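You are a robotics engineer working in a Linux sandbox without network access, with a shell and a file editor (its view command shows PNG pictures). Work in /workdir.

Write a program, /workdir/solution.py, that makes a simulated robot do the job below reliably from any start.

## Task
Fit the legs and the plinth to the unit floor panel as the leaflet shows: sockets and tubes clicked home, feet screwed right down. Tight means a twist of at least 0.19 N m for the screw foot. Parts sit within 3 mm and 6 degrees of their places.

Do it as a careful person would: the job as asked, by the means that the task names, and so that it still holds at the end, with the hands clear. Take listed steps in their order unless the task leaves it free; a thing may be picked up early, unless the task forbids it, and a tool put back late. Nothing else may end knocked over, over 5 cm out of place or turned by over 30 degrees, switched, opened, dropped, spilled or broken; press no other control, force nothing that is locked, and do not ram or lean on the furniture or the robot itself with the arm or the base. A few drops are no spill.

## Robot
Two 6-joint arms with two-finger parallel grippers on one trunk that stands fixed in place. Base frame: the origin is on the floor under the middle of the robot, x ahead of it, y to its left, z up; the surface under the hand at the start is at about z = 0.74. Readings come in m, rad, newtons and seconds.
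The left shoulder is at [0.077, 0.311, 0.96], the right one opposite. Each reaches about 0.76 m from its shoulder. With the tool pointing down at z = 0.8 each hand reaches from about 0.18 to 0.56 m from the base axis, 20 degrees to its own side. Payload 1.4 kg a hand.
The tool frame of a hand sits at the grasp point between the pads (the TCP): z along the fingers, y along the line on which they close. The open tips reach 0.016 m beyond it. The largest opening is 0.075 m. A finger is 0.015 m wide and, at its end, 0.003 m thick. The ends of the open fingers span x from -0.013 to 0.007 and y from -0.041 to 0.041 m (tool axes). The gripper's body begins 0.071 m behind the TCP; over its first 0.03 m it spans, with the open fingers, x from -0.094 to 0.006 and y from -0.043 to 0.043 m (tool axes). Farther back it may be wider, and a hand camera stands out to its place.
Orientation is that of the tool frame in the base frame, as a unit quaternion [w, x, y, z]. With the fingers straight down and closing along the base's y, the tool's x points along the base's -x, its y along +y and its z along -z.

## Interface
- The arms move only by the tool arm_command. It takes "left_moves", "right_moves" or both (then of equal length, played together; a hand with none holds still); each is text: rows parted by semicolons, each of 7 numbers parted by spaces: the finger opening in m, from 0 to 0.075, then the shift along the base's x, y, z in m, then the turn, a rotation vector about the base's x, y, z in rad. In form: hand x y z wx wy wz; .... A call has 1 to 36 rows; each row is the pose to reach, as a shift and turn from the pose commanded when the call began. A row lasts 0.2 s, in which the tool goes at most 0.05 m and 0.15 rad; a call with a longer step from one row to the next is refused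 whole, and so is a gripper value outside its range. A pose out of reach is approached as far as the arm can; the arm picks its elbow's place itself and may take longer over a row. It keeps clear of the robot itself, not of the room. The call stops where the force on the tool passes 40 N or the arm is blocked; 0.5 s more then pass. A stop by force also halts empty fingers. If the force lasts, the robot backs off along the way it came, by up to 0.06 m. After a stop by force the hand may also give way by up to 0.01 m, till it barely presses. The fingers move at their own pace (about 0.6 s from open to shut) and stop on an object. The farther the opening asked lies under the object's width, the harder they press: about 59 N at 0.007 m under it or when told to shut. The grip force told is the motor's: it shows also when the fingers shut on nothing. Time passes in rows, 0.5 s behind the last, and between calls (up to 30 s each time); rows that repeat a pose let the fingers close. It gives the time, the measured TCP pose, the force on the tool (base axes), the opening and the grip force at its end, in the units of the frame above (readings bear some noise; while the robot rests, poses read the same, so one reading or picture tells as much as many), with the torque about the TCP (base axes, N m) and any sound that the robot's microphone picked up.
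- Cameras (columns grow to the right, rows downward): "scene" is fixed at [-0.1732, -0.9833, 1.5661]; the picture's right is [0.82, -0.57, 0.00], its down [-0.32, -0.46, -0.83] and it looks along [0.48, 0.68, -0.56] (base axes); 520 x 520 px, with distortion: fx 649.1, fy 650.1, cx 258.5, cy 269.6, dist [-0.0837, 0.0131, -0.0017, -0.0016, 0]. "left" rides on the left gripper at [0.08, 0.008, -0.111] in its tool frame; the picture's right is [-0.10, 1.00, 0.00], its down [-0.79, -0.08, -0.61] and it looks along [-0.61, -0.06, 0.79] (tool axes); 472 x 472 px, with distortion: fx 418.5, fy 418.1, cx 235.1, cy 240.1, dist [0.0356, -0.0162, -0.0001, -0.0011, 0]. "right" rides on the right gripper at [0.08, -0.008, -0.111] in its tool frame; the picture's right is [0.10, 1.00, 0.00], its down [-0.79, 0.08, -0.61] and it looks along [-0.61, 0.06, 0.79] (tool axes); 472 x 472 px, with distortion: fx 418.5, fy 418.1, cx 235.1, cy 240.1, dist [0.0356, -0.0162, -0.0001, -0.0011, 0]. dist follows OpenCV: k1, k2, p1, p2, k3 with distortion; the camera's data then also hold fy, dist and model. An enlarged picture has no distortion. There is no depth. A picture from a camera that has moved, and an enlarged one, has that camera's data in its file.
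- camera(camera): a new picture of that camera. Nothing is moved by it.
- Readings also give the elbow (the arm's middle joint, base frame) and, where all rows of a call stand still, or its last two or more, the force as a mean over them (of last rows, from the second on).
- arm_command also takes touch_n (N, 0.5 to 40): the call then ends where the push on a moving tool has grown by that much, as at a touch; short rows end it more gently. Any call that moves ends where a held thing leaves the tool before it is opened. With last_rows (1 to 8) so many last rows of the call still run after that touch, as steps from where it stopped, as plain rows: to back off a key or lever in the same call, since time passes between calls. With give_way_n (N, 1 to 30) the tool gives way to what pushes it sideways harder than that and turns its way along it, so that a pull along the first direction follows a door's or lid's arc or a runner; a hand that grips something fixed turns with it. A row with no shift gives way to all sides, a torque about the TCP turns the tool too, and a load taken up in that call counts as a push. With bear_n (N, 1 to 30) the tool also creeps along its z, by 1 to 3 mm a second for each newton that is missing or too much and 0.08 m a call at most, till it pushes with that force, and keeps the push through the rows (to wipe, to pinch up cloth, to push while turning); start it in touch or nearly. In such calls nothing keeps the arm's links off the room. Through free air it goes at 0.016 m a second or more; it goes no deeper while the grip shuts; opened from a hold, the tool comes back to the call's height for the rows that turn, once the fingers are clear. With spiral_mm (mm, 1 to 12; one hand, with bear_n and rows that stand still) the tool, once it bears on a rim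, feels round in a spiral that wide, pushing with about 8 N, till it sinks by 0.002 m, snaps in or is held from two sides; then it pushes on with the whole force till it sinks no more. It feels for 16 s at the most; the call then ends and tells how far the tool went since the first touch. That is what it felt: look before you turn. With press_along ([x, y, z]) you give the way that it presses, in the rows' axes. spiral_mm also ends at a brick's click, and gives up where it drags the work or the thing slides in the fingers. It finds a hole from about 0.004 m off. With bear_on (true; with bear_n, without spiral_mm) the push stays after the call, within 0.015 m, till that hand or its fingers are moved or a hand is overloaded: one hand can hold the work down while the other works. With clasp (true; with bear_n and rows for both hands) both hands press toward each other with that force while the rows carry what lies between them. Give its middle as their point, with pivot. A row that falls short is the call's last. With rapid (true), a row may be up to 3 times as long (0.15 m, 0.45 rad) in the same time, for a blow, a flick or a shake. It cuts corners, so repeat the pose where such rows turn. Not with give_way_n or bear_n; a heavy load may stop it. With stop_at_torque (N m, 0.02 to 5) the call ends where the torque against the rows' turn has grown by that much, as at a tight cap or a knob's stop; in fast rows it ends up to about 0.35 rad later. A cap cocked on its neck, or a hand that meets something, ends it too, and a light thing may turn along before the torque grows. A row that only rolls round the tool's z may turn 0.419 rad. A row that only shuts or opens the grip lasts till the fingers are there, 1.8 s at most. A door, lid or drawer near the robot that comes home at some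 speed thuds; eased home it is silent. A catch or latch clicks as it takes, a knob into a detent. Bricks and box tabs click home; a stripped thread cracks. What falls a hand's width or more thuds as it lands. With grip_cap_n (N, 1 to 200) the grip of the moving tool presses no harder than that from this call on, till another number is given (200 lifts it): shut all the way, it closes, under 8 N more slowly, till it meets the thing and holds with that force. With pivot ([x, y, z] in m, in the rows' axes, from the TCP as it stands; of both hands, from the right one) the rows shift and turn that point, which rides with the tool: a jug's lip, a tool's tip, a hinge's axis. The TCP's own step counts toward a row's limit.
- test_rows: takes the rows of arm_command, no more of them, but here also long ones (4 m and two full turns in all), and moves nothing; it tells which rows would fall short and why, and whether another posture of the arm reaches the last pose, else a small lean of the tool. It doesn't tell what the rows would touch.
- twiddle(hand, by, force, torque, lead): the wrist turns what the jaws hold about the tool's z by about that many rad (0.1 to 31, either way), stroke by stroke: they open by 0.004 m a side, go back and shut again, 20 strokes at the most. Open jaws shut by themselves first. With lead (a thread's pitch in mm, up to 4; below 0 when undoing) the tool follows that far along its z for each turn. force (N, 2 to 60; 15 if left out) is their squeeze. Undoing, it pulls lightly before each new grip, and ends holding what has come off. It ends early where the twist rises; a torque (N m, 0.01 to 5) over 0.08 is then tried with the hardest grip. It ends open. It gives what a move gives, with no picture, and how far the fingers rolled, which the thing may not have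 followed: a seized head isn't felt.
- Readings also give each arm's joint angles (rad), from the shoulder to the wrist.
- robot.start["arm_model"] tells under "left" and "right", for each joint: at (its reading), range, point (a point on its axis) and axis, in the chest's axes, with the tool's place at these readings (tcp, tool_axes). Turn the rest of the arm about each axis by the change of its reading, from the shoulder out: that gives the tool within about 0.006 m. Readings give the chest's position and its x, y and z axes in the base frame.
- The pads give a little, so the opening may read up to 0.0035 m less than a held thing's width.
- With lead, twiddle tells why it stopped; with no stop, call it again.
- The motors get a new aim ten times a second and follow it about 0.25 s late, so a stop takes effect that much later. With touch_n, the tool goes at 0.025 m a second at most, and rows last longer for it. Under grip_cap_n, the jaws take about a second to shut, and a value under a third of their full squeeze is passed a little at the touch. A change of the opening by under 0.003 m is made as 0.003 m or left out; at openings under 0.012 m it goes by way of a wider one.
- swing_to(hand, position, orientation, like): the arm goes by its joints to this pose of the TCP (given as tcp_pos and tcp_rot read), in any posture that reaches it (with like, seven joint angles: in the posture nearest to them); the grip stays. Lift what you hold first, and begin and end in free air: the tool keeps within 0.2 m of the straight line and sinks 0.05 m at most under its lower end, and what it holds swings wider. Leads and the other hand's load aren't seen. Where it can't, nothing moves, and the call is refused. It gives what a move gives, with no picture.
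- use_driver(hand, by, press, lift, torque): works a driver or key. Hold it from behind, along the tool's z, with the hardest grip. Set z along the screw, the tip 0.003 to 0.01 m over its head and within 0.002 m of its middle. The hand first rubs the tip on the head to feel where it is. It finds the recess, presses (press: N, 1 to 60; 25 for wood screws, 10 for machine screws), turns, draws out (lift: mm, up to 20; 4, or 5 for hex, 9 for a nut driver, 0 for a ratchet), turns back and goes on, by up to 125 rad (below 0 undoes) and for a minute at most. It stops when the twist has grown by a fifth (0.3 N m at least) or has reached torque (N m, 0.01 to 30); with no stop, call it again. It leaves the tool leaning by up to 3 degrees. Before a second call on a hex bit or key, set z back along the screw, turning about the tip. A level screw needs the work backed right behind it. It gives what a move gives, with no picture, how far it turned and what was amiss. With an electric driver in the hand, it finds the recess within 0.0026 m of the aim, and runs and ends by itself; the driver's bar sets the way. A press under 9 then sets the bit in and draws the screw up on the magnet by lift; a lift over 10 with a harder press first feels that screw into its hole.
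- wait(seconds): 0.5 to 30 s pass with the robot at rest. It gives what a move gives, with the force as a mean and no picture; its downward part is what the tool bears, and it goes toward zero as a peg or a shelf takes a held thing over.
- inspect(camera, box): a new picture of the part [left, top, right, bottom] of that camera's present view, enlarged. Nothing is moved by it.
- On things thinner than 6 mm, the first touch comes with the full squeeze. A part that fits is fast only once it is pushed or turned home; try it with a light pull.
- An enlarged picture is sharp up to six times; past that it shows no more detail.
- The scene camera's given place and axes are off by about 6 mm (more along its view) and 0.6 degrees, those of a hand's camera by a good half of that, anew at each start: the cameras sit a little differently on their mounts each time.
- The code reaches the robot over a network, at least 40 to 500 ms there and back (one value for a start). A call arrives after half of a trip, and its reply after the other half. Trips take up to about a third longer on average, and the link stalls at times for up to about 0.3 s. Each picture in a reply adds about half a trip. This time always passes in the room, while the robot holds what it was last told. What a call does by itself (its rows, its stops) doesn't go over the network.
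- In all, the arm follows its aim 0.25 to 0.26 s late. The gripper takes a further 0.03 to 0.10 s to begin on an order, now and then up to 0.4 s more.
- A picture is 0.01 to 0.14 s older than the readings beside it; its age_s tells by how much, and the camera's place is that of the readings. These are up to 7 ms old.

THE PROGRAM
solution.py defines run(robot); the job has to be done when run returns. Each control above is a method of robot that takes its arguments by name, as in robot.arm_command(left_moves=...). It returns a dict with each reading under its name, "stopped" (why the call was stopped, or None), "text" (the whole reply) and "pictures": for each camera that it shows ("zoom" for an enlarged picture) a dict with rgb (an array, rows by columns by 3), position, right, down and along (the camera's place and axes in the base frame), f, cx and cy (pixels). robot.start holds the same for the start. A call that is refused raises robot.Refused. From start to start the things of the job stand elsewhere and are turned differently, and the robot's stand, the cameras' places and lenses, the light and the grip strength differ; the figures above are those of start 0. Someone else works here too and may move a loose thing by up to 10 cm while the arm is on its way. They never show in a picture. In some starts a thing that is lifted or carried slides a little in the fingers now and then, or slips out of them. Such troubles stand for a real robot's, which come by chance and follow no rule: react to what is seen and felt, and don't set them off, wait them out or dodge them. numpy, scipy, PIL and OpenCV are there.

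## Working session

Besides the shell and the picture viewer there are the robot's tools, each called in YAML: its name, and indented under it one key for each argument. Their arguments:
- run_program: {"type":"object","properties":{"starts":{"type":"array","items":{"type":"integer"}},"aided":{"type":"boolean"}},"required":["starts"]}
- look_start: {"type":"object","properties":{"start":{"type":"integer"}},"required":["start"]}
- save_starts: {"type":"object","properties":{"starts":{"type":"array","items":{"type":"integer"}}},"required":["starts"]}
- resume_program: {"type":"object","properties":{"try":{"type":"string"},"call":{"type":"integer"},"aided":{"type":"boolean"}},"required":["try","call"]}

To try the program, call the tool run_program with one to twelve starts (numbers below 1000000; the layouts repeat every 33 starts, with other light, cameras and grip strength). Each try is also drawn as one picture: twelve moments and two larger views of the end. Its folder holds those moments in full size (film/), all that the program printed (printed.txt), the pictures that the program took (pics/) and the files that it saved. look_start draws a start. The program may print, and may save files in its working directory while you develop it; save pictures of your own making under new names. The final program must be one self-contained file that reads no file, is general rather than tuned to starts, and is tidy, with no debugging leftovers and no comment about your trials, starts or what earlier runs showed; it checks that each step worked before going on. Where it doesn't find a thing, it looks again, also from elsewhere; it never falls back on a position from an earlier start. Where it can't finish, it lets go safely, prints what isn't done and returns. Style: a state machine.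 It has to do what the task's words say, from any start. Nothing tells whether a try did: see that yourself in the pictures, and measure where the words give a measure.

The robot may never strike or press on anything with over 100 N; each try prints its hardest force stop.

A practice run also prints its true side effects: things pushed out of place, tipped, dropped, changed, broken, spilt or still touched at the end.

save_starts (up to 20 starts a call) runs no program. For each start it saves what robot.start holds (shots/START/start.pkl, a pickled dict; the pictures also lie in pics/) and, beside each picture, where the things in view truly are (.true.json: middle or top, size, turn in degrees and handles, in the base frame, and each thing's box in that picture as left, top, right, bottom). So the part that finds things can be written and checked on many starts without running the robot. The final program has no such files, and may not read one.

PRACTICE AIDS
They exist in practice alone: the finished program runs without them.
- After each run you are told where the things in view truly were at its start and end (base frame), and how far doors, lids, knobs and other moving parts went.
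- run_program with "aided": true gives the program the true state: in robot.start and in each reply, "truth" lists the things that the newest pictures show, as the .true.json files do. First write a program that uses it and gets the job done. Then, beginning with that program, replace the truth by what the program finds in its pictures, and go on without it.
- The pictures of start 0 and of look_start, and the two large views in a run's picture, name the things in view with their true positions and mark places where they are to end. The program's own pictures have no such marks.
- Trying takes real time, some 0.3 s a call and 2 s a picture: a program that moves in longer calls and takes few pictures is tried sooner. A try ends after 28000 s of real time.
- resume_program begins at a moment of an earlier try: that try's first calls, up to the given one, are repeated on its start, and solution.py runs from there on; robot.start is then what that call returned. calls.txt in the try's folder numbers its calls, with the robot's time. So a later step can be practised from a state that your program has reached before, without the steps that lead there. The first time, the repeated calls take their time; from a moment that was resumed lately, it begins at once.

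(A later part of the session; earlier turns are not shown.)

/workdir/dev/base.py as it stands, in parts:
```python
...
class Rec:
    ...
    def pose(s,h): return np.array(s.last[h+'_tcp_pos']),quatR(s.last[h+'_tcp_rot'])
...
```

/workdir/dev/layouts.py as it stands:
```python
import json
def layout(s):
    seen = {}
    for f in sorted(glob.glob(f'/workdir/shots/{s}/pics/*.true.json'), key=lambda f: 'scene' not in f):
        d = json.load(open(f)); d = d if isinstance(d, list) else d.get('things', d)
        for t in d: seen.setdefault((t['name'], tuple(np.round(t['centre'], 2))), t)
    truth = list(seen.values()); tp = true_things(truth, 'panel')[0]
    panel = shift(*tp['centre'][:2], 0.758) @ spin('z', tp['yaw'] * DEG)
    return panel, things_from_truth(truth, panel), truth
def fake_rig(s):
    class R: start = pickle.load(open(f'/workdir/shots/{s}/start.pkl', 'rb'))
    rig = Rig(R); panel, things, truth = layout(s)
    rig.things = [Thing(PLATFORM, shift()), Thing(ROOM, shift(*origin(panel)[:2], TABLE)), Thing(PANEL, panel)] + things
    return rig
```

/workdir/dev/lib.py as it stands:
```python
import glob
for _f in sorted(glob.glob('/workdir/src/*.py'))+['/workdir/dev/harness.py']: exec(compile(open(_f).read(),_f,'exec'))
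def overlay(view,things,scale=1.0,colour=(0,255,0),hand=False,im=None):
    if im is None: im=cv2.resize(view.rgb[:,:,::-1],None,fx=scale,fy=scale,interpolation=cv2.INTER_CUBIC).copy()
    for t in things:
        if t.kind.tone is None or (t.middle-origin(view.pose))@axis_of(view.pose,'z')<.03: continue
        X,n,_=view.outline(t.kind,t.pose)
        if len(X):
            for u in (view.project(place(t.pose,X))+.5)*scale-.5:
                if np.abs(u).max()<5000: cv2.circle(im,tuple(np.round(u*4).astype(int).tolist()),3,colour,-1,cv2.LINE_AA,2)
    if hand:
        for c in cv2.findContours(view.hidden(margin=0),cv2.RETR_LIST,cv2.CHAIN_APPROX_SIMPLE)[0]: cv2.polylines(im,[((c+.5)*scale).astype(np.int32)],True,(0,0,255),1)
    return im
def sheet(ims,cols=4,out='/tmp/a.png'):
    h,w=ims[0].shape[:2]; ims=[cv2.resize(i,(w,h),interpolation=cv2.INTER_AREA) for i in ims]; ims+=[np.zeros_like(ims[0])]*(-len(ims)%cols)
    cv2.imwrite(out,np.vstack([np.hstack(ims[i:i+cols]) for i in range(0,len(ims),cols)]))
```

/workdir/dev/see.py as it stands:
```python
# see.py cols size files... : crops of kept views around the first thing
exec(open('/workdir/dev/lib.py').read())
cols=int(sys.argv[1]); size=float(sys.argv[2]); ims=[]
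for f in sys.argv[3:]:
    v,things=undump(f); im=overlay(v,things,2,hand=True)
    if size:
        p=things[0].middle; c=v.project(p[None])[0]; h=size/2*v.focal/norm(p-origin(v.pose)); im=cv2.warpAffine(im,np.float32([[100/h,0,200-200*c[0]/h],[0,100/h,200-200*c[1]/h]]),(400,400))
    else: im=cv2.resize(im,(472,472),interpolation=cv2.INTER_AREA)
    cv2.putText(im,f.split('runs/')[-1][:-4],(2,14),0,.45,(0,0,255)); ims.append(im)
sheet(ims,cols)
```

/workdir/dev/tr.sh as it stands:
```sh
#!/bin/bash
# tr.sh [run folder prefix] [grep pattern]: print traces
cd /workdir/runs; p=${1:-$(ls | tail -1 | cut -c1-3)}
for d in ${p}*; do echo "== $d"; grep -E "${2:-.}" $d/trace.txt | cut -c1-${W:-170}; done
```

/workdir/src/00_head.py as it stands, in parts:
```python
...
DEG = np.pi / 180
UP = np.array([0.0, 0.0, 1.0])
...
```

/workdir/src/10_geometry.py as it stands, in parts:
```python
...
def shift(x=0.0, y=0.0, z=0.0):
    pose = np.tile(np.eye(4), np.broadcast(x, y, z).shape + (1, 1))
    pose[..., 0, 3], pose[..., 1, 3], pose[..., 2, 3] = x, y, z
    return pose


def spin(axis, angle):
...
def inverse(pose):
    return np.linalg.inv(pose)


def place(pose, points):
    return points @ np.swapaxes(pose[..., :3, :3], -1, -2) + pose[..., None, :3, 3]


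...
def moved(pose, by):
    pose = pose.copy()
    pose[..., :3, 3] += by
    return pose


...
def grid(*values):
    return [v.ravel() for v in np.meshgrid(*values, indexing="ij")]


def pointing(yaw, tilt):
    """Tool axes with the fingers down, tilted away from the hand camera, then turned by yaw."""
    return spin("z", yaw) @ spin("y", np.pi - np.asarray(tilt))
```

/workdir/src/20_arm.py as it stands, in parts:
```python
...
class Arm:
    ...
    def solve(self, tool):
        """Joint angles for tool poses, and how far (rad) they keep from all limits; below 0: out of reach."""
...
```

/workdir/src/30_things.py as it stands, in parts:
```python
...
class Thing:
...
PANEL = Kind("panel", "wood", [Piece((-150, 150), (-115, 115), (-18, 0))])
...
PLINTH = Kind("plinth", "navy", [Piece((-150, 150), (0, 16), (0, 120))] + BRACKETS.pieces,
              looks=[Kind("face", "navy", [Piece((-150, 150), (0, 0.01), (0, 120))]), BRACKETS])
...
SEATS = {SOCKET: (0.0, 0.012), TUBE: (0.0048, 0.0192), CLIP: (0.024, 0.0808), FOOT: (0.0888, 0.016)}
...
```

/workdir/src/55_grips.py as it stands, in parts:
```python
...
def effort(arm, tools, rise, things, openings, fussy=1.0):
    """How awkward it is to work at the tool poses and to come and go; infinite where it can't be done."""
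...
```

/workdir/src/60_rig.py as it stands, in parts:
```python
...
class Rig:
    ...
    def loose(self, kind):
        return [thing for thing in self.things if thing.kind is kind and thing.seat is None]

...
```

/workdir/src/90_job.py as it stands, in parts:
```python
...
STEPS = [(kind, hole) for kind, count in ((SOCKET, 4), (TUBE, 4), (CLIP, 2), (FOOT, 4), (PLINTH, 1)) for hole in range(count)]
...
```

```bash
cd /workdir && ls runs/027_start0 | head -80; W=150 dev/tr.sh 027 | tail -60; python3 dev/see.py 3 0 runs/027_start0/v_075*_{hand,panel,base}.pkl
```

```text
calls.txt
ck_0547_insert.pkl
ck_0563_choose.pkl
ck_0563_screw.pkl
ck_0648_choose.pkl
ck_0658_insert.pkl
ck_0676_choose.pkl
ck_0676_screw.pkl
ck_0741_choose.pkl
ck_0751_insert.pkl
film
film.png
log.pkl
pics
printed.txt
solution.py
trace.txt
v_0549_base.pkl
v_0549_hand.pkl
v_0549_panel.pkl
v_0565_foot.pkl
v_0651_relocate.pkl
v_0658_hand.pkl
v_0660_base.pkl
v_0660_hand.pkl
v_0660_panel.pkl
v_0678_foot.pkl
v_0743_relocate.pkl
v_0751_hand.pkl
v_0753_base.pkl
v_0753_hand.pkl
v_0753_panel.pkl
[622 1130s]   ! arm_command stopped in row 16 (left hand): the torque grew by the amount asked; the commanded pose is now the measured one | stopped i
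[622 1130s]   stroke 74 of 829 True [ 0.05 -0.48 -0.15] [-1.1 -2.  -1.5]
[623 1132s]   check [ 0.02 -0.06  0.17] [ 2.3  2.  -1.   4.1 -2.4  3.2] False
[629 1145s]   ! arm_command stopped in row 15 (left hand): the torque grew by the amount asked; the commanded pose is now the measured one | stopped i
[629 1145s]   stroke 68 of 906 True [ 0.04 -0.46 -0.17] [-1.  -2.  -1.3]
[630 1147s]   check [ 0.07 -0.06  0.13] [ 2.3  2.  -0.9  4.  -2.9  3.3] False
[636 1161s]   ! arm_command stopped in row 14 (left hand): the torque grew by the amount asked; the commanded pose is now the measured one | stopped i
[636 1161s]   stroke 66 of 978 True [ 0.13 -0.16 -0.14] [-1.  -0.9 -2.9]
[637 1162s]   check [-0.01 -0.11  0.15] [ 2.3  1.7 -0.5  3.5 -2.4  2.2] False
[644 1175s]   ! arm_command stopped in row 10 (left hand): the torque grew by the amount asked; the commanded pose is now the measured one | stopped i
[644 1175s]   stroke 34 of 1049 True [ 0.13 -0.11 -0.17] [0.6 1.4 1.5]
[645 1177s]   check [0.35 0.16 0.89] [ 2.1 -0.3  2.   0.6 -6.6  5.8] True
[648 1181s]   TRUE screw foot [-0.7 -1.7  0.2] yaw -44 tilt 0 panel [0.494, -0.009] -92.0000
[648 1181s] MOVE foot 1 right [ 0.53 -0.45  0.76] final 1.2000
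[651 1188s]   relocate foot [-1.  2.  2. -5.  1.  0.] 111 0.9700
[655 1195s]   shut 0.0539 [-1.7 -0.2 -1.  -0.6  4.  -0.2] [-4.2  2.1  0.5]
[658 1198s]   in hand [-0.5 -0.2 -1.3  0.6 -5.3  0.9] 92 0.9800 True
[658 1198s]   approach tilt 20 [0.    0.    0.054]
[660 1202s]   in hand [ 0.   0.1 -0.1  1.6  1.  -0.6] 61 0.6500 True
[660 1202s]   panel [ -5.    2.1  -0.3   0.5   0.  -39.6] 14 0.5000 [2.2 8.  2. ]
[660 1202s]   base [-4.2 -2.6  0.2  0.  -0.1  0. ] 43 1.0000 [0.5 0.3 0.7]
[663 1207s]   peck [0. 0.] [-0.6 -1.7] sunk -2.8000 [5.2 2.5 5.7]
[666 1212s]   peck [0.5 0.5] [ 0.8 -1.4] sunk -2.4000 [ 0.3 -0.7  5.2]
[669 1217s]   peck [0. 1.] [0.8 0. ] sunk -2.8000 [8.2 2.8 6.5]
[672 1222s]   peck [-1.   1.5] [-4.2  1.8] sunk 4.7000 [8.5 2.9 3.9]
[676 1227s]   TRUE screw foot [-0.6 -0.3  0.2] yaw 108 tilt 0 panel [0.494, -0.009] -92.0000
[676 1227s]   strokes right 120 tilt 30
[678 1231s]   foot [-5.7 -2.2  2.6  1.5 -0.5 -0. ] 78 0.8300
[684 1244s]   ! arm_command stopped in row 18 (right hand): the torque grew by the amount asked; the commanded pose is now the measured one | stopped 
[684 1244s]   stroke 77 of 0 True [ 0.37 -0.44 -0.17] [-2.9  1.3  1.4]
[685 1246s]   check [-0.03  0.03  0.16] [ 0.6  2.5 -1.6  3.7 -2.9  5.3] False
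[691 1258s]   ! arm_command stopped in row 11 (right hand): the torque grew by the amount asked; the commanded pose is now the measured one | stopped 
[691 1258s]   stroke 45 of 79 True [ 0.17 -0.04 -0.12] [-2.6  0.5 -0.4]
[692 1260s]   check [-0.01 -0.2   0.13] [ 1.3 -0.4  2.1 -0.1 -3.7  4.3] False
[698 1277s]   stroke 113 of 126 False [-0.05 -0.03  0.15] [-2.   3.7  0.4]
[702 1294s]   stroke 114 of 240 False [ 0.2  -0.05  0.15] [-2.8  6.5  1.3]
[707 1311s]   stroke 113 of 353 False [-0.06 -0.03  0.12] [-0.2  3.5 -0.2]
[711 1327s]   stroke 113 of 467 False [ 0.13 -0.11  0.11] [-2.9  6.  -0.9]
[715 1343s]   stroke 113 of 580 False [-0.03 -0.05  0.1 ] [-0.2  3.8  1.8]
[719 1360s]   stroke 114 of 693 False [ 0.12 -0.21  0.12] [-1.1  5.2  0.3]
[723 1376s]   stroke 113 of 807 False [ 0.1  -0.05  0.14] [-2.   4.8  0.2]
[727 1392s]   stroke 113 of 920 False [-0.01 -0.12  0.14] [-1.7  3.9 -1.8]
[731 1402s]   ! arm_command stopped in row 8 (right hand): the torque grew by the amount asked; the commanded pose is now the measured one | stopped i
[731 1402s]   stroke 31 of 1033 True [ 0.09 -0.19 -0.11] [-1.9 -0.3  1. ]
[732 1404s]   check [ 0.13 -0.22  0.36] [ 1.3 -0.4  2.7 -0.8 -3.1  3.7] False
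[733 1406s]   ! arm_command None | right hand out of reach, approached as far as the arm can: row 1 (row 1: the arm can't take that pose from this pos
[737 1414s]   ! arm_command stopped in row 6 (right hand): the torque grew by the amount asked; the commanded pose is now the measured one | stopped i
[737 1414s]   stroke 15 of 1067 True [ 0.35 -0.19 -0.18] [-7.8 -0.2 -1.8]
[738 1416s]   check [ 0.1  -0.26  0.86] [ 1.6 -1.1  4.1 -3.8 -4.5  7.7] True
[741 1420s]   TRUE screw foot [ 0.  -1.6  0.2] yaw 108 tilt 0 panel [0.494, -0.007] -94.0000
[741 1420s] MOVE foot 2 right [ 0.65 -0.27  0.76] final 1.7000
[743 1424s]   relocate foot [-1.  1.  0. -4. -7.  0.] 107 1.0000
[748 1433s]   shut 0.0531 [ 0.4 -0.1  3.7  0.2  0.4 -0.7] [12.9  2.   0.2]
[751 1436s]   in hand [ -0.7  -0.4  -1.   -2.9 -10.6   0.1] 89 1.0000 True
[751 1436s]   approach tilt 24 [0.    0.    0.054]
[753 1442s]   in hand [ 0.   0.  -0.   0.6 -0.4 -0.5] 77 0.8600 True
[753 1442s]   panel [ -1.1   4.5   0.2   0.    0.2 -11.5] 9 0.4100 [8.  2.3 2. ]
[753 1442s]   base [ 3.4  0.9 -0.   0.   0.1 -0. ] 15 0.2200 [0.8 0.8 0.9]
[753 1442s] SETBACK insert the panel is not where it was
[753 1442s] cpu 3.5811
```

View /tmp/a.png

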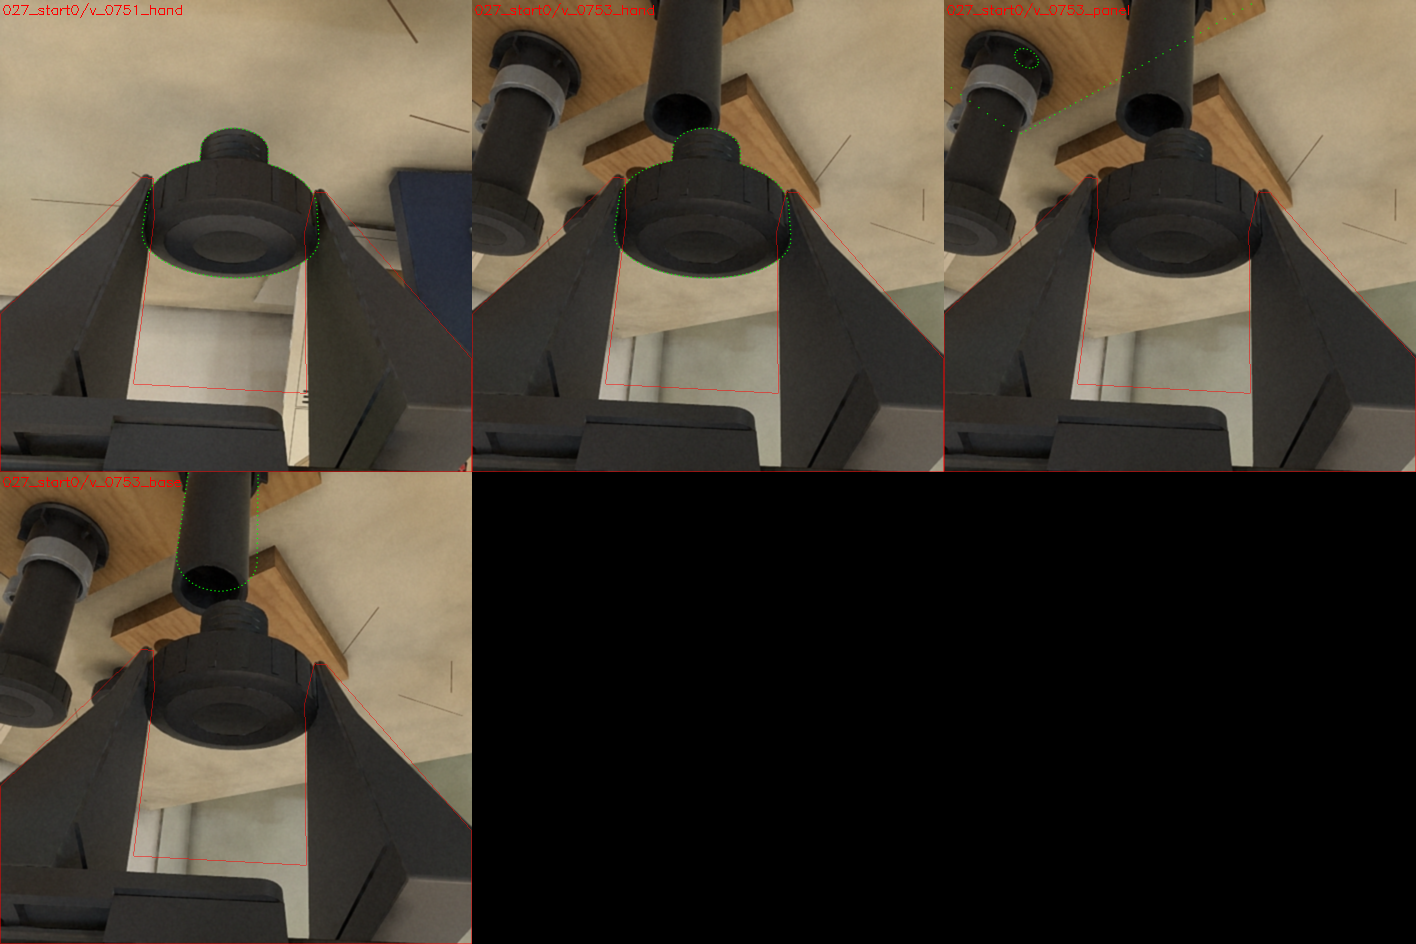

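```bash
cd /workdir && cat > /tmp/s.py <<'E'
exec(open('/workdir/dev/lib.py').read()); exec(open('/workdir/dev/layouts.py').read())
for s in range(20):
    panel,things,truth=layout(s)
    o=[]
    for t in truth:
        if 'plinth' in t['name'] and 'clip' not in t['name'] or 'panel' in t['name'] or 'holder' in t['name']:
            o.append(f"{t['name'][-13:]} {np.round(t['centre'],3)} {t['yaw']:.0f}/{t['tilt']:.0f}")
    print(s,' | '.join(sorted(o)))
print([ (t['name'],t.get('size')) for t in truth if 'holder' in t['name'] or 'stand' in t['name'] or 'navy' in t['name']]); print(set(t['name'] for t in truth))
E
python3 /tmp/s.py; ls runs/027_start0/film | head -20; ls runs/027_start0/pics | head
```

```text
0 t floor panel [ 0.501 -0.015  0.749] -88/0 | t navy plinth [ 0.702 -0.009  0.805] -85/0
1  parts holder [ 0.593 -0.371  0.751] -94/0 | t floor panel [ 0.5   -0.102  0.749] -92/0 | t navy plinth [ 0.678 -0.009  0.805] -81/0
2 t floor panel [0.495 0.05  0.749] -90/0 | t navy plinth [0.692 0.115 0.805] -89/0
3  parts holder [0.475 0.165 0.751] -90/0 | t floor panel [ 0.424 -0.099  0.749] -93/0 | t navy plinth [ 0.652 -0.041  0.805] -69/0
4 t floor panel [0.505 0.037 0.749] -90/0 | t navy plinth [0.664 0.025 0.805] -90/0
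5 t floor panel [ 0.403 -0.154  0.749] -90/0 | t navy plinth [ 0.584 -0.165  0.805] -86/0
6 t floor panel [0.456 0.017 0.749] -90/0 | t navy plinth [0.663 0.012 0.805] -97/0
7  parts holder [ 0.478 -0.248  0.751] -92/0 |  parts holder [0.418 0.251 0.751] -89/0 | t floor panel [0.445 0.    0.749] -90/0 | t navy plinth [ 0.641 -0.009  0.805] -95/0
8 t floor panel [ 0.505 -0.099  0.749] -89/0 | t navy plinth [ 0.663 -0.1    0.805] -90/0
9 t floor panel [ 0.458 -0.145  0.749] -89/0 | t navy plinth [ 0.635 -0.132  0.805] -99/0
10 t floor panel [ 0.414 -0.04   0.749] -92/0 | t navy plinth [ 0.654 -0.02   0.805] -106/0
11 t floor panel [ 0.407 -0.161  0.749] -91/0 | t navy plinth [ 0.646 -0.17   0.805] -90/0
12  parts holder [ 0.525 -0.315  0.751] -90/0 |  parts holder [0.539 0.211 0.751] -90/0 | t floor panel [ 0.463 -0.045  0.749] -6/0 | t navy plinth [ 0.672 -0.074  0.805] -89/0
13  parts holder [ 0.456 -0.35   0.751] -93/0 |  parts holder [0.475 0.165 0.751] -90/0 | t floor panel [ 0.445 -0.1    0.749] -90/0 | t navy plinth [ 0.648 -0.098  0.805] -80/0
14 t floor panel [0.445 0.2   0.749] -90/0 | t navy plinth [0.645 0.139 0.805] -96/0
15  parts holder [0.525 0.165 0.751] -90/0 | t floor panel [ 0.495 -0.1    0.749] -90/0 | t navy plinth [ 0.758 -0.09   0.8  ] -86/0
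16 t floor panel [ 0.445 -0.05   0.749] -90/0 | t navy plinth [ 0.636 -0.085  0.805] -106/0
17  parts holder [ 0.44  -0.342  0.751] -93/0 | t floor panel [ 0.454 -0.067  0.749] -88/0 | t navy plinth [ 0.619 -0.135  0.805] -90/0
18  parts holder [ 0.425 -0.415  0.751] -90/0 | t floor panel [ 0.404 -0.15   0.749] -90/0 | t navy plinth [ 0.587 -0.127  0.805] -81/0
19  parts holder [ 0.583 -0.298  0.751] -91/0 | t floor panel [ 0.545 -0.05   0.749] -90/0 | t navy plinth [ 0.711 -0.035  0.805] -85/0
[('short navy plinth', [0.3, 0.031, 0.12]), ('leg parts holder', [0.16, 0.16, 0.022])]
{'leg socket', 'short navy plinth', 'screw foot', 'leg tube', 'leg parts holder', 'plinth clip', 'unit floor panel'}
00_942s.png
01_994s.png
02_1046s.png
03_1046s.png
04_1104s.png
05_1164s.png
06_1225s.png
07_1294s.png
08_1365s.png
09_1365s.png
10_1442s.png
11_1442s.png
604_zoom.json
604_zoom.png
606_zoom.json
606_zoom.png
620_zoom.json
620_zoom.png
622_zoom.json
622_zoom.png
709_zoom.json
709_zoom.png
```

```bash
cd /workdir && python3 - <<'E'
import cv2,numpy as np,glob
ims=[]
for f in ['runs/027_start0/film/11_1442s.png']+[glob.glob(f'shots/{s}/pics/*scene.png')[0] for s in (12,15,10)]:
    im=cv2.imread(f); print(im.shape); ims.append(cv2.resize(im,(700,700),interpolation=cv2.INTER_CUBIC))
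cv2.imwrite('/tmp/a.png',np.vstack([np.hstack(ims[:2]),np.hstack(ims[2:])]))
E
```

```text
(400, 640, 3)
(520, 520, 3)
(520, 520, 3)
(520, 520, 3)
```

View /tmp/a.png

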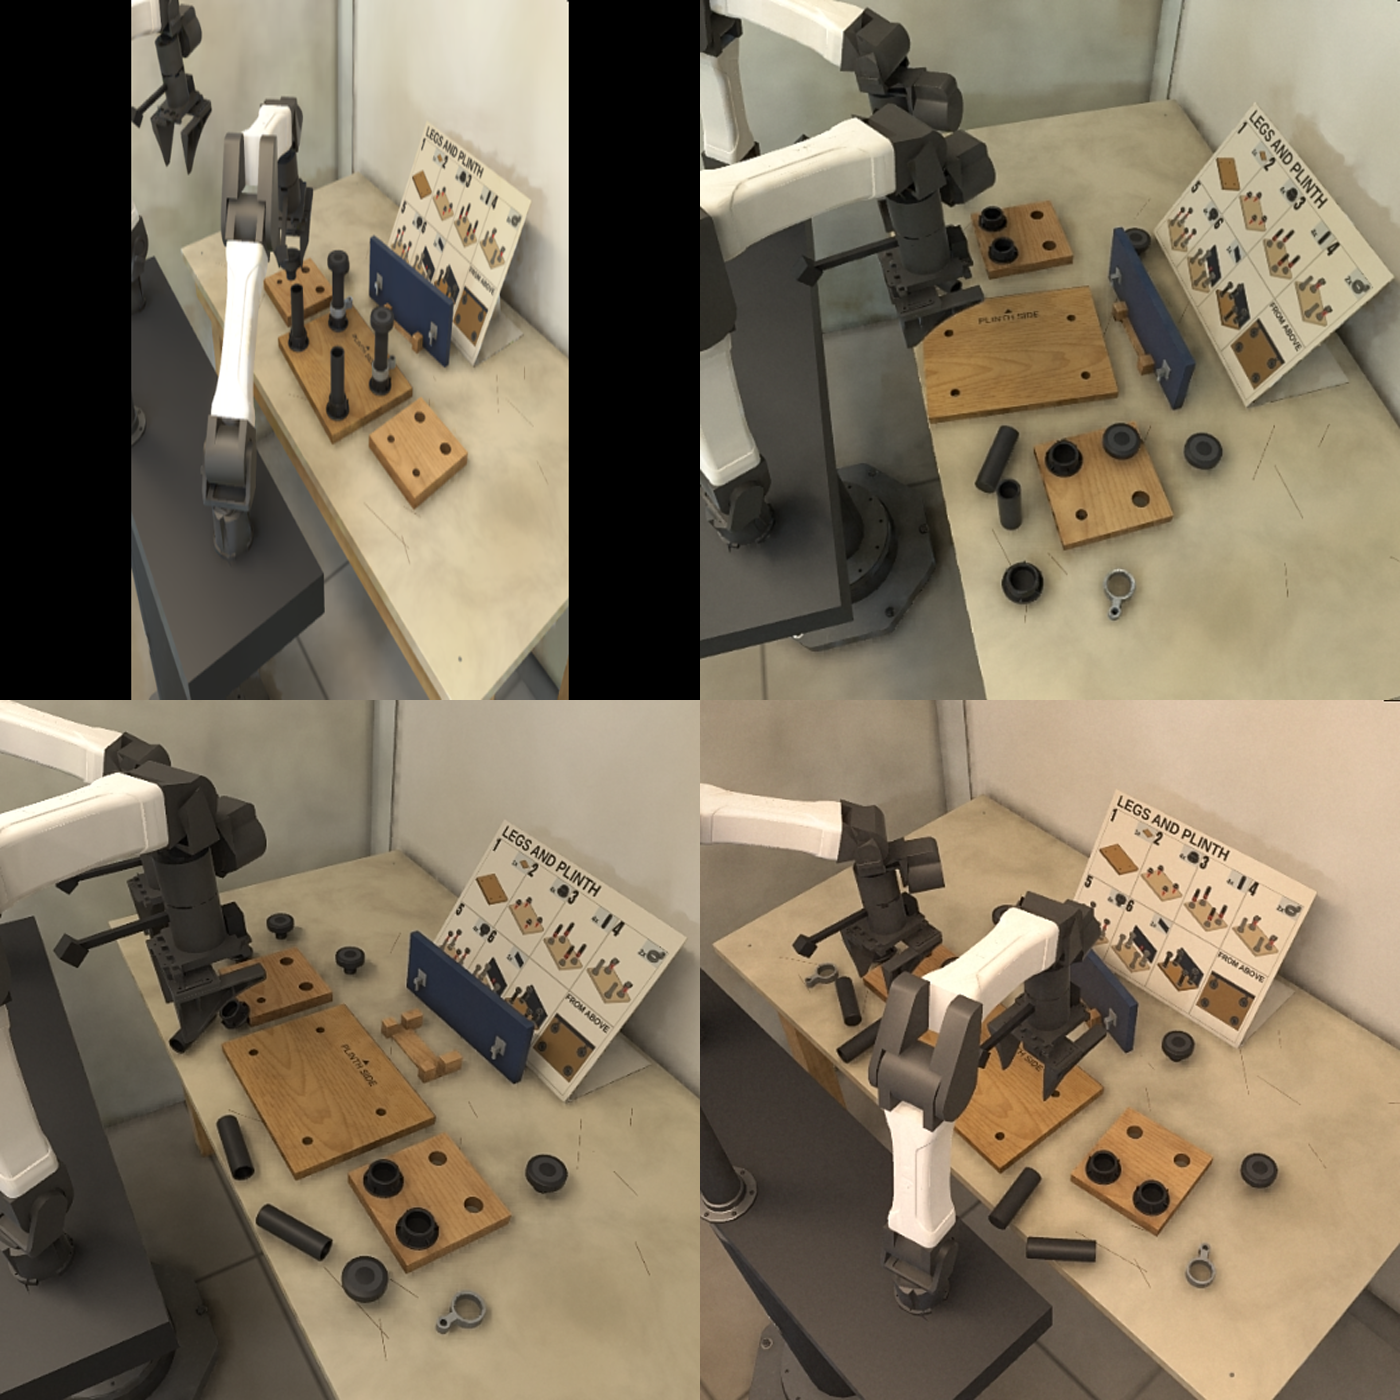

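save_starts:
  starts: [20,21,22,23,24,25,26,27,28,29,30,31,32]

```text
shots/20: start.pkl, pics/000_scene.true.json, pics/000_right.true.json, pics/000_left.true.json
shots/21: start.pkl, pics/000_scene.true.json, pics/000_right.true.json, pics/000_left.true.json
shots/22: start.pkl, pics/000_scene.true.json, pics/000_right.true.json, pics/000_left.true.json
shots/23: start.pkl, pics/000_scene.true.json, pics/000_right.true.json, pics/000_left.true.json
shots/24: start.pkl, pics/000_scene.true.json, pics/000_right.true.json, pics/000_left.true.json
shots/25: start.pkl, pics/000_scene.true.json, pics/000_right.true.json, pics/000_left.true.json
shots/26: start.pkl, pics/000_scene.true.json, pics/000_right.true.json, pics/000_left.true.json
shots/27: start.pkl, pics/000_scene.true.json, pics/000_right.true.json, pics/000_left.true.json
shots/28: start.pkl, pics/000_scene.true.json, pics/000_right.true.json, pics/000_left.true.json
shots/29: start.pkl, pics/000_scene.true.json, pics/000_right.true.json, pics/000_left.true.json
shots/30: start.pkl, pics/000_scene.true.json, pics/000_right.true.json, pics/000_left.true.json
shots/31: start.pkl, pics/000_scene.true.json, pics/000_right.true.json, pics/000_left.true.json
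shots/32: start.pkl, pics/000_scene.true.json, pics/000_right.true.json, pics/000_left.true.json
```

```bash
cd /workdir && cat > /tmp/s.py <<'E'
exec(open('/workdir/dev/lib.py').read()); exec(open('/workdir/dev/layouts.py').read())
for s in range(20,33):
    panel,things,truth=layout(s)
    o=[]
    for t in truth:
        if 'plinth' in t['name'] and 'clip' not in t['name'] or 'panel' in t['name']:
            o.append(f"{t['name'][-6:]} {np.round(t['centre'],3)} {t['yaw']:.0f}/{t['tilt']:.0f}")
        elif 'holder' not in t['name'] and (t['centre'][0]>0.68 or t['tilt']>10 and ('tube' not in t['name']) and t['tilt']<170): o.append(f"~{t['name'][-6:]} {np.round(t['centre'],2)} t{t['tilt']:.0f}")
    print(s,len(things),' | '.join(sorted(o)))
ims=[cv2.imread(f'/workdir/shots/{s}/pics/000_scene.png')[110:470,80:520] for s in range(20,32)]
sheet(ims,4)
E
python3 /tmp/s.py
```

```text
20 15  panel [0.414 0.118 0.749] -92/0 | plinth [0.618 0.07  0.805] -94/0
21 15  panel [ 0.425 -0.006  0.749] -87/0 | plinth [0.658 0.005 0.805] -78/0
22 15  panel [ 0.429 -0.043  0.749] -92/0 | plinth [ 0.662 -0.029  0.805] -82/0 | ~socket [ 0.38 -0.38  0.76] t29 | ~w foot [ 0.68 -0.32  0.76] t0
23 15  panel [ 0.468 -0.149  0.749] -87/0 | plinth [ 0.65  -0.144  0.805] -88/0 | ~w foot [ 0.73 -0.3   0.76] t0 | ~w foot [0.7  0.08 0.76] t0
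24 15  panel [0.395 0.05  0.749] -90/0 | plinth [0.652 0.123 0.8  ] -90/0
25 15  panel [ 0.445 -0.1    0.749] -90/0 | plinth [ 0.634 -0.15   0.805] -73/0
26 15  panel [0.434 0.057 0.749] -90/0 | plinth [0.63  0.159 0.805] -107/0 | ~socket [ 0.37 -0.2   0.76] t29
27 15  panel [0.455 0.058 0.749] -2/0 | plinth [0.66  0.064 0.805] -90/0 | ~w foot [0.7  0.43 0.76] t0 | ~w foot [0.73 0.29 0.76] t0
28 15  panel [ 0.424 -0.107  0.749] -96/0 | plinth [ 0.628 -0.083  0.805] -102/0 | ~socket [ 0.37 -0.4   0.76] t11 | ~socket [0.41 0.26 0.76] t29
29 15  panel [ 0.49  -0.05   0.749] -97/0 | plinth [ 0.681 -0.009  0.805] -96/0 | ~w foot [ 0.75 -0.22  0.76] t0 | ~w foot [0.74 0.3  0.76] t0
30 15  panel [ 0.397 -0.162  0.749] -93/0 | plinth [ 0.573 -0.119  0.805] -83/0 | ~w foot [0.54 0.2  0.76] t59
31 15  panel [ 0.549 -0.106  0.749] -90/0 | plinth [ 0.738 -0.044  0.805] -84/0 | ~w foot [ 0.75 -0.41  0.76] t0 | ~w foot [0.7  0.21 0.76] t59
32 15  panel [0.475 0.053 0.749] -86/0 | plinth [ 0.696 -0.012  0.805] -98/0 | ~w foot [ 0.65 -0.2   0.76] t59 | ~w foot [0.75 0.26 0.76] t0
```

View /tmp/a.png

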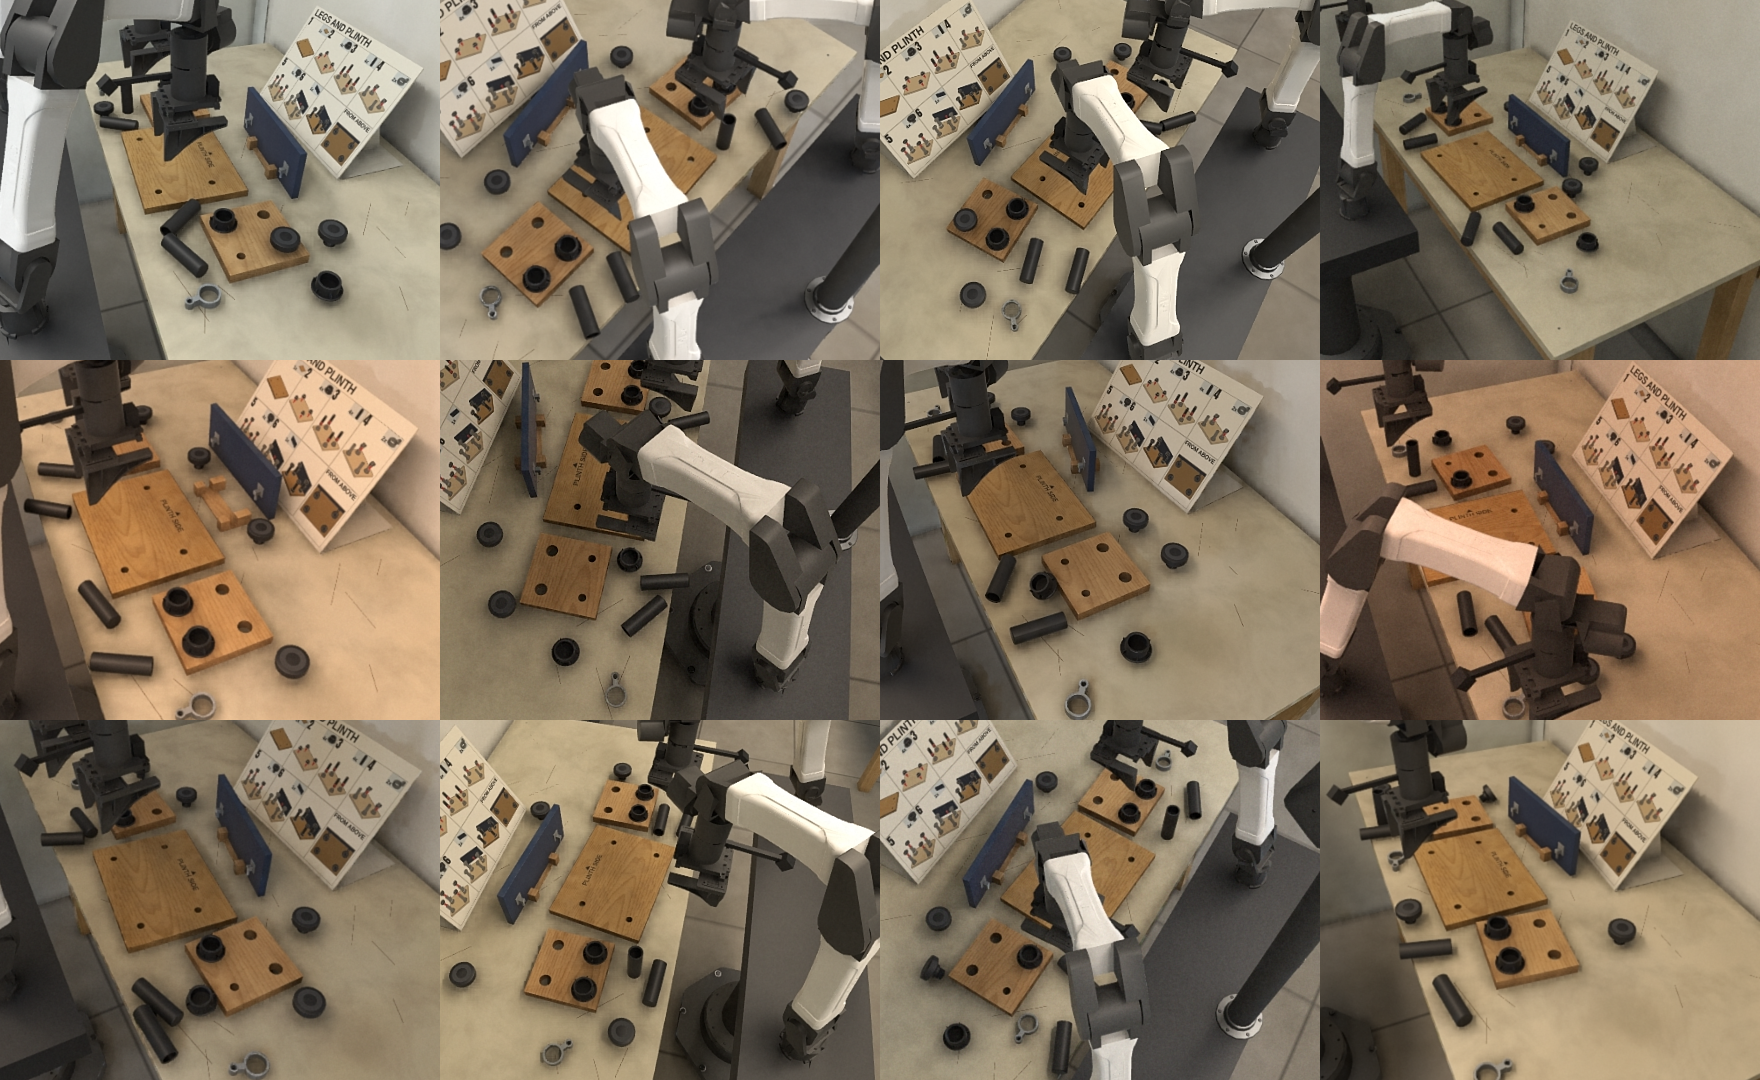

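```bash
cd /workdir && cat > /tmp/q.py <<'E'
exec(open('/workdir/dev/lib.py').read()); exec(open('/workdir/dev/layouts.py').read())
def end_grips(side):
    heights, tilts, skews = grid([0.075, 0.09,0.105], np.arange(30, 86, 5) * DEG, np.arange(0, 51, 5) * DEG)
    overlap = 0.022 - 0.015 * skews
    bite = (overlap + 0.016 * np.sin(skews)) / np.cos(skews)
    poses = (shift(side * (0.15 - bite / 2), 0.008, heights) @ spin("z", np.pi / 2 + side * (np.pi / 2 - skews)) @ shift(overlap / 2)
             @ pointing(0, tilts) @ shift(0.011, 0, -0.0165))
    return poses, heights,tilts,skews
for s in range(33):
    rig=fake_rig(s); rig.panel=[t for t in rig.things if t.kind is PANEL][0]
    pl=rig.loose(PLINTH)[0]
    rig.things=[t for t in rig.things if t.kind not in SEATS and t is not pl]+[Thing(k,rig.seat(k,h)) for k,h in STEPS[:-1]]
    seat=rig.seat(PLINTH,0); o=[]
    for arm in rig.arms:
        G,h,t,m=end_grips(-arm.side)
        c=effort(arm,pl.pose@G,0.02,rig.things+[pl],0.055,0)+effort(arm,seat@G,0.02,rig.things+[Thing(PLINTH,seat)],0.045,0)
        c=c+6*m**2
        k=np.argmin(c); ok=np.isfinite(c)
        o.append(f"{arm.name} h{h[k]:.3f} t{t[k]/DEG:.0f} m{m[k]/DEG:.0f} c{c[k]:.1f} minm {m[ok].min()/DEG if ok.any() else -1:.0f} j{(arm.solve(pl.pose@G[k])[0]/DEG).round(0)}")
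    print(s,' | '.join(o))
E
python3 /tmp/q.py
```

```text
0 right h0.105 t80 m30 c2.4 minm 30 j[  0.  79. -50.  -7.  63. -20.] | left h0.105 t75 m15 c1.2 minm 10 j[ -2.  76. -50.  10. -64.  33.]
1 right h0.105 t70 m35 c2.9 minm 35 j[  2.  73. -49.  13.  56. -33.] | left h0.090 t70 m10 c0.7 minm 5 j[ -3.  67. -35.  12. -61.  40.]
2 right h0.105 t80 m25 c1.7 minm 20 j[ 12.  78. -45. -16.  53. -13.] | left h0.105 t75 m25 c1.9 minm 25 j[ 10.  74. -49.  18. -68.  42.]
3 right h0.105 t80 m40 c4.9 minm 40 j[ -2.  82. -58.   8.  71. -30.] | left h0.075 t55 m5 c0.4 minm 0 j[-11.  53. -13.   9. -41.  37.]
4 right h0.105 t75 m15 c1.1 minm 10 j[  3.  72. -43.  12.  66. -38.] | left h0.090 t70 m20 c1.4 minm 15 j[  1.  69. -39.  18. -62.  44.]
5 right h0.075 t60 m25 c2.0 minm 25 j[-14.  62. -31.  49.  59. -77.] | left h0.075 t65 m5 c0.4 minm 0 j[-20.  61. -22.   4. -52.  37.]
6 right h0.075 t65 m10 c0.8 minm 5 j[  4.  69. -39.  23.  58. -48.] | left h0.105 t75 m25 c1.9 minm 25 j[  0.  75. -49.  15. -67.  39.]
7 right h0.075 t65 m10 c0.8 minm 5 j[  2.  66. -34.  27.  60. -55.] | left h0.105 t75 m20 c1.4 minm 20 j[ -2.  68. -36.  11. -68.  41.]
8 right h0.090 t70 m25 c1.8 minm 20 j[ -8.  67. -36.  20.  64. -48.] | left h0.105 t75 m15 c1.0 minm 10 j[-11.  73. -44.   2. -60.  28.]
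9 right h0.075 t55 m15 c1.2 minm 10 j[ -9.  60. -30.  40.  52. -65.] | left h0.105 t80 m20 c1.3 minm 20 j[-13.  78. -47.  -7. -64.  21.]
10 right h0.075 t50 m5 c0.6 minm 0 j[  5.  60. -31.  34.  44. -53.] | left h0.105 t80 m35 c2.9 minm 35 j[ -3.  77. -46.  -6. -66.  23.]
11 right h0.105 t65 m30 c2.4 minm 25 j[-14.  63. -36.  33.  61. -56.] | left h0.105 t75 m15 c0.8 minm 10 j[-18.  73. -42.  -5. -54.  22.]
12 right h0.075 t30 m0 cinf minm -1 j[  3.  80. -76.  85.  30. -87.] | left h0.105 t55 m30 c2.9 minm 30 j[-13.  68. -49.  26. -36.  30.]
13 right h0.105 t70 m35 c2.9 minm 35 j[ -7.  68. -41.  23.  64. -47.] | left h0.075 t65 m5 c0.5 minm 0 j[-13.  66. -31.  10. -53.  38.]
14 right h0.105 t75 m5 c0.5 minm 0 j[ 15.  69. -35.  -2.  60. -28.] | left h0.105 t75 m30 c2.7 minm 30 j[ 13.  69. -41.  25. -71.  52.]
15 right h0.075 t30 m0 cinf minm -1 j[  2.  82. -76.  86.  30. -93.] | left h0.105 t75 m40 c4.3 minm 40 j[-13.  82. -56.  -8. -31.   9.]
16 right h0.075 t45 m5 c0.7 minm 0 j[ -1.  57. -29.  44.  42. -63.] | left h0.105 t80 m30 c2.3 minm 30 j[ -9.  78. -48.  -6. -65.  22.]
17 right h0.075 t65 m20 c1.5 minm 20 j[-12.  67. -38.  44.  64. -71.] | left h0.090 t70 m10 c0.7 minm 0 j[-15.  68. -35.   8. -58.  36.]
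18 right h0.075 t65 m25 c2.2 minm 25 j[-11.  69. -42.  53.  65. -78.] | left h0.075 t55 m5 c0.4 minm 0 j[-20.  55. -17.  14. -43.  41.]
19 right h0.105 t70 m40 c4.2 minm 40 j[  0.  73. -47.   6.  50. -26.] | left h0.105 t80 m15 c1.2 minm 15 j[ -4.  79. -51.  -5. -64.  21.]
20 right h0.075 t65 m5 c0.6 minm 0 j[ 10.  66. -33.  23.  59. -51.] | left h0.075 t65 m20 c1.6 minm 20 j[  5.  68. -40.  39. -63.  65.]
21 right h0.105 t80 m30 c2.3 minm 30 j[  1.  76. -45.  -3.  68. -26.] | left h0.075 t60 m5 c0.7 minm 0 j[ -3.  64. -34.  29. -54.  53.]
22 right h0.105 t80 m25 c2.0 minm 25 j[ -2.  76. -47.   6.  72. -34.] | left h0.090 t65 m10 c0.7 minm 5 j[ -6.  65. -34.  18. -56.  44.]
23 right h0.105 t70 m30 c2.4 minm 25 j[-12.  64. -33.  23.  65. -51.] | left h0.105 t75 m10 c0.7 minm 5 j[-15.  73. -44.   1. -59.  27.]
24 right h0.105 t75 m15 c0.9 minm 10 j[ 13.  72. -39.  -3.  58. -26.] | left h0.105 t70 m25 c1.8 minm 25 j[ 11.  65. -35.  25. -65.  53.]
25 right h0.105 t80 m40 c5.1 minm 40 j[-13.  75. -47.  19.  76. -46.] | left h0.075 t60 m5 c0.4 minm 0 j[-21.  58. -18.   0. -39.  28.]
26 right h0.075 t55 m5 c0.4 minm 0 j[ 23.  59. -24.  10.  35. -30.] | left h0.105 t80 m40 c5.3 minm 40 j[ 14.  75. -48.  23. -77.  49.]
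27 right h0.075 t30 m0 cinf minm -1 j[ 16.  80. -76.  77.  29. -72.] | left h0.105 t50 m30 c2.7 minm 30 j[ -0.  66. -50.  43. -41.  48.]
28 right h0.075 t45 m10 c0.8 minm 0 j[ -1.  57. -29.  42.  41. -62.] | left h0.105 t80 m20 c1.5 minm 20 j[ -8.  79. -51.   5. -71.  31.]
29 right h0.105 t70 m15 c1.0 minm 10 j[  1.  67. -38.  15.  61. -40.] | left h0.105 t80 m25 c1.9 minm 25 j[ -1.  78. -50.  -2. -67.  25.]
30 right h0.075 t55 m20 c1.7 minm 20 j[ -8.  65. -40.  59.  55. -82.] | left h0.075 t55 m5 c0.4 minm 0 j[-19.  53. -15.  15. -45.  44.]
31 right h0.075 t30 m0 cinf minm -1 j[  5.  81. -76.  86.  30. -91.] | left h0.105 t80 m25 c1.7 minm 20 j[ -6.  78. -46. -16. -52.  13.]
32 right h0.105 t75 m15 c1.0 minm 10 j[  0.  68. -33.  -0.  62. -31.] | left h0.105 t80 m35 c2.9 minm 30 j[ -3.  77. -45. -13. -59.  17.]
```

```bash
cd /workdir && cat > /tmp/q.py <<'E'
exec(open('/workdir/dev/lib.py').read()); exec(open('/workdir/dev/layouts.py').read())
def end_grips(side):
    heights, tilts, skews = grid([0.07, 0.08,0.09,0.105], np.arange(35, 86, 5) * DEG, np.arange(0, 61, 5) * DEG)
    overlap = 0.022 - 0.013 * skews
    bite = (overlap + 0.016 * np.sin(skews)) / np.cos(skews)
    poses = (shift(side * (0.15 - bite / 2), 0.008, heights) @ spin("z", np.pi / 2 + side * (np.pi / 2 - skews)) @ shift(overlap / 2)
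             @ pointing(0, tilts) @ shift(0.011, 0, -0.0165))
    return poses, heights,tilts,skews
for s in range(33):
    if s in (12,27): continue
    rig=fake_rig(s); rig.panel=[t for t in rig.things if t.kind is PANEL][0]
    pl=rig.loose(PLINTH)[0]
    rig.things=[t for t in rig.things if t.kind not in SEATS and t is not pl]+[Thing(k,rig.seat(k,h)) for k,h in STEPS[:-1]]
    seat=rig.seat(PLINTH,0); o=[]
    for arm in rig.arms:
        G,h,t,m=end_grips(-arm.side)
        c0=effort(arm,pl.pose@G,0.02,rig.things+[pl],0.055,0); c1=effort(arm,seat@G,0.02,rig.things+[Thing(PLINTH,seat)],0.045,0)
        eye=place(inverse(G@arm.mount),np.array([[-arm.side*0.105,-0.0095,0.01]]))[:,0]; vis=np.abs(eye[:,:2]/eye[:,2:]).max(1)<0.5
        reach=arm.solve(moved(pl.pose,.01*UP)@G)[1]>0.03
        mm=lambda ok: round(m[ok].min()/DEG) if ok.any() else -1
        c=c0+c1+6*m**2+np.where(vis,0,np.inf); k=np.argmin(c)
        o.append(f"{arm.name} reach {mm(reach)} start {mm(c0<9)} both {mm(c0+c1<99)} seat+vis {mm((c1<9)&vis)} all {mm(c<99)} h{h[k]:.3f} t{t[k]/DEG:.0f}")
    print(s,' | '.join(o))
E
python3 /tmp/q.py
```

```text
0 right reach 25 start 30 both 30 seat+vis 10 all -1 h0.070 t35 | left reach 10 start 10 both 10 seat+vis 5 all 20 h0.080 t70
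1 right reach 25 start 35 both 35 seat+vis 10 all 35 h0.080 t65 | left reach 0 start 5 both 5 seat+vis 5 all 5 h0.080 t70
2 right reach 20 start 20 both 20 seat+vis 0 all 30 h0.070 t65 | left reach 25 start 25 both 25 seat+vis 10 all 30 h0.080 t70
3 right reach 40 start 40 both 40 seat+vis 0 all -1 h0.070 t35 | left reach 0 start 0 both 0 seat+vis 0 all 0 h0.070 t55
4 right reach 10 start 10 both 10 seat+vis 5 all 15 h0.080 t70 | left reach 15 start 15 both 15 seat+vis 10 all 20 h0.080 t70
5 right reach 20 start 20 both 20 seat+vis 0 all 20 h0.070 t65 | left reach 0 start 0 both 0 seat+vis 0 all 0 h0.070 t65
6 right reach 0 start 5 both 5 seat+vis 0 all 5 h0.070 t65 | left reach 20 start 25 both 25 seat+vis 0 all 25 h0.080 t70
7 right reach 5 start 5 both 5 seat+vis 0 all 5 h0.080 t65 | left reach 15 start 15 both 20 seat+vis 0 all 20 h0.080 t65
8 right reach 20 start 20 both 20 seat+vis 15 all 25 h0.080 t70 | left reach 10 start 10 both 10 seat+vis 0 all 15 h0.080 t70
9 right reach 5 start 10 both 10 seat+vis 10 all 10 h0.070 t55 | left reach 15 start 20 both 20 seat+vis 0 all 25 h0.080 t70
10 right reach 0 start 0 both 0 seat+vis 0 all 0 h0.070 t50 | left reach 30 start 35 both 35 seat+vis 0 all -1 h0.070 t35
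11 right reach 25 start 25 both 25 seat+vis 0 all 25 h0.080 t70 | left reach 5 start 10 both 10 seat+vis 0 all 15 h0.080 t70
13 right reach 30 start 30 both 35 seat+vis 0 all 35 h0.080 t65 | left reach 0 start 0 both 0 seat+vis 0 all 0 h0.080 t65
14 right reach 0 start 0 both 0 seat+vis 0 all 0 h0.080 t70 | left reach 30 start 30 both 30 seat+vis 10 all 30 h0.080 t70
15 right reach 45 start 50 both -1 seat+vis 10 all -1 h0.070 t35 | left reach 35 start 35 both 40 seat+vis 0 all -1 h0.070 t35
16 right reach 0 start 0 both 0 seat+vis 0 all 0 h0.070 t45 | left reach 25 start 30 both 30 seat+vis 0 all 35 h0.080 t70
17 right reach 20 start 20 both 20 seat+vis 5 all 20 h0.070 t60 | left reach 0 start 0 both 0 seat+vis 0 all 5 h0.080 t70
18 right reach 25 start 25 both 25 seat+vis 0 all 25 h0.080 t65 | left reach 0 start 0 both 0 seat+vis 0 all 0 h0.070 t50
19 right reach 30 start 40 both 40 seat+vis 15 all -1 h0.070 t35 | left reach 15 start 15 both 15 seat+vis 10 all 20 h0.080 t70
20 right reach 0 start 0 both 0 seat+vis 0 all 0 h0.080 t65 | left reach 15 start 20 both 20 seat+vis 0 all 20 h0.070 t65
21 right reach 25 start 30 both 30 seat+vis 0 all -1 h0.070 t35 | left reach 0 start 0 both 0 seat+vis 0 all 0 h0.070 t60
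22 right reach 25 start 25 both 25 seat+vis 0 all 30 h0.080 t70 | left reach 0 start 0 both 5 seat+vis 0 all 5 h0.070 t60
23 right reach 25 start 25 both 25 seat+vis 15 all 25 h0.080 t65 | left reach 5 start 5 both 5 seat+vis 0 all 10 h0.080 t70
24 right reach 5 start 10 both 10 seat+vis 0 all 30 h0.080 t65 | left reach 20 start 25 both 25 seat+vis 0 all 30 h0.080 t70
25 right reach 40 start 40 both 40 seat+vis 0 all -1 h0.070 t35 | left reach 0 start 0 both 0 seat+vis 0 all 0 h0.070 t55
26 right reach 0 start 0 both 0 seat+vis 0 all 0 h0.070 t55 | left reach 40 start 40 both 40 seat+vis 0 all -1 h0.070 t35
28 right reach 0 start 0 both 0 seat+vis 0 all 0 h0.070 t50 | left reach 20 start 20 both 20 seat+vis 0 all 25 h0.080 t70
29 right reach 5 start 10 both 10 seat+vis 0 all 15 h0.070 t60 | left reach 20 start 25 both 25 seat+vis 10 all 30 h0.080 t70
30 right reach 15 start 20 both 20 seat+vis 0 all 20 h0.070 t55 | left reach 0 start 0 both 0 seat+vis 0 all 0 h0.070 t55
31 right reach 40 start 50 both -1 seat+vis 20 all -1 h0.070 t35 | left reach 20 start 20 both 20 seat+vis 10 all 30 h0.080 t70
32 right reach 5 start 10 both 10 seat+vis 5 all 10 h0.080 t70 | left reach 30 start 30 both 30 seat+vis 0 all -1 h0.070 t35
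```

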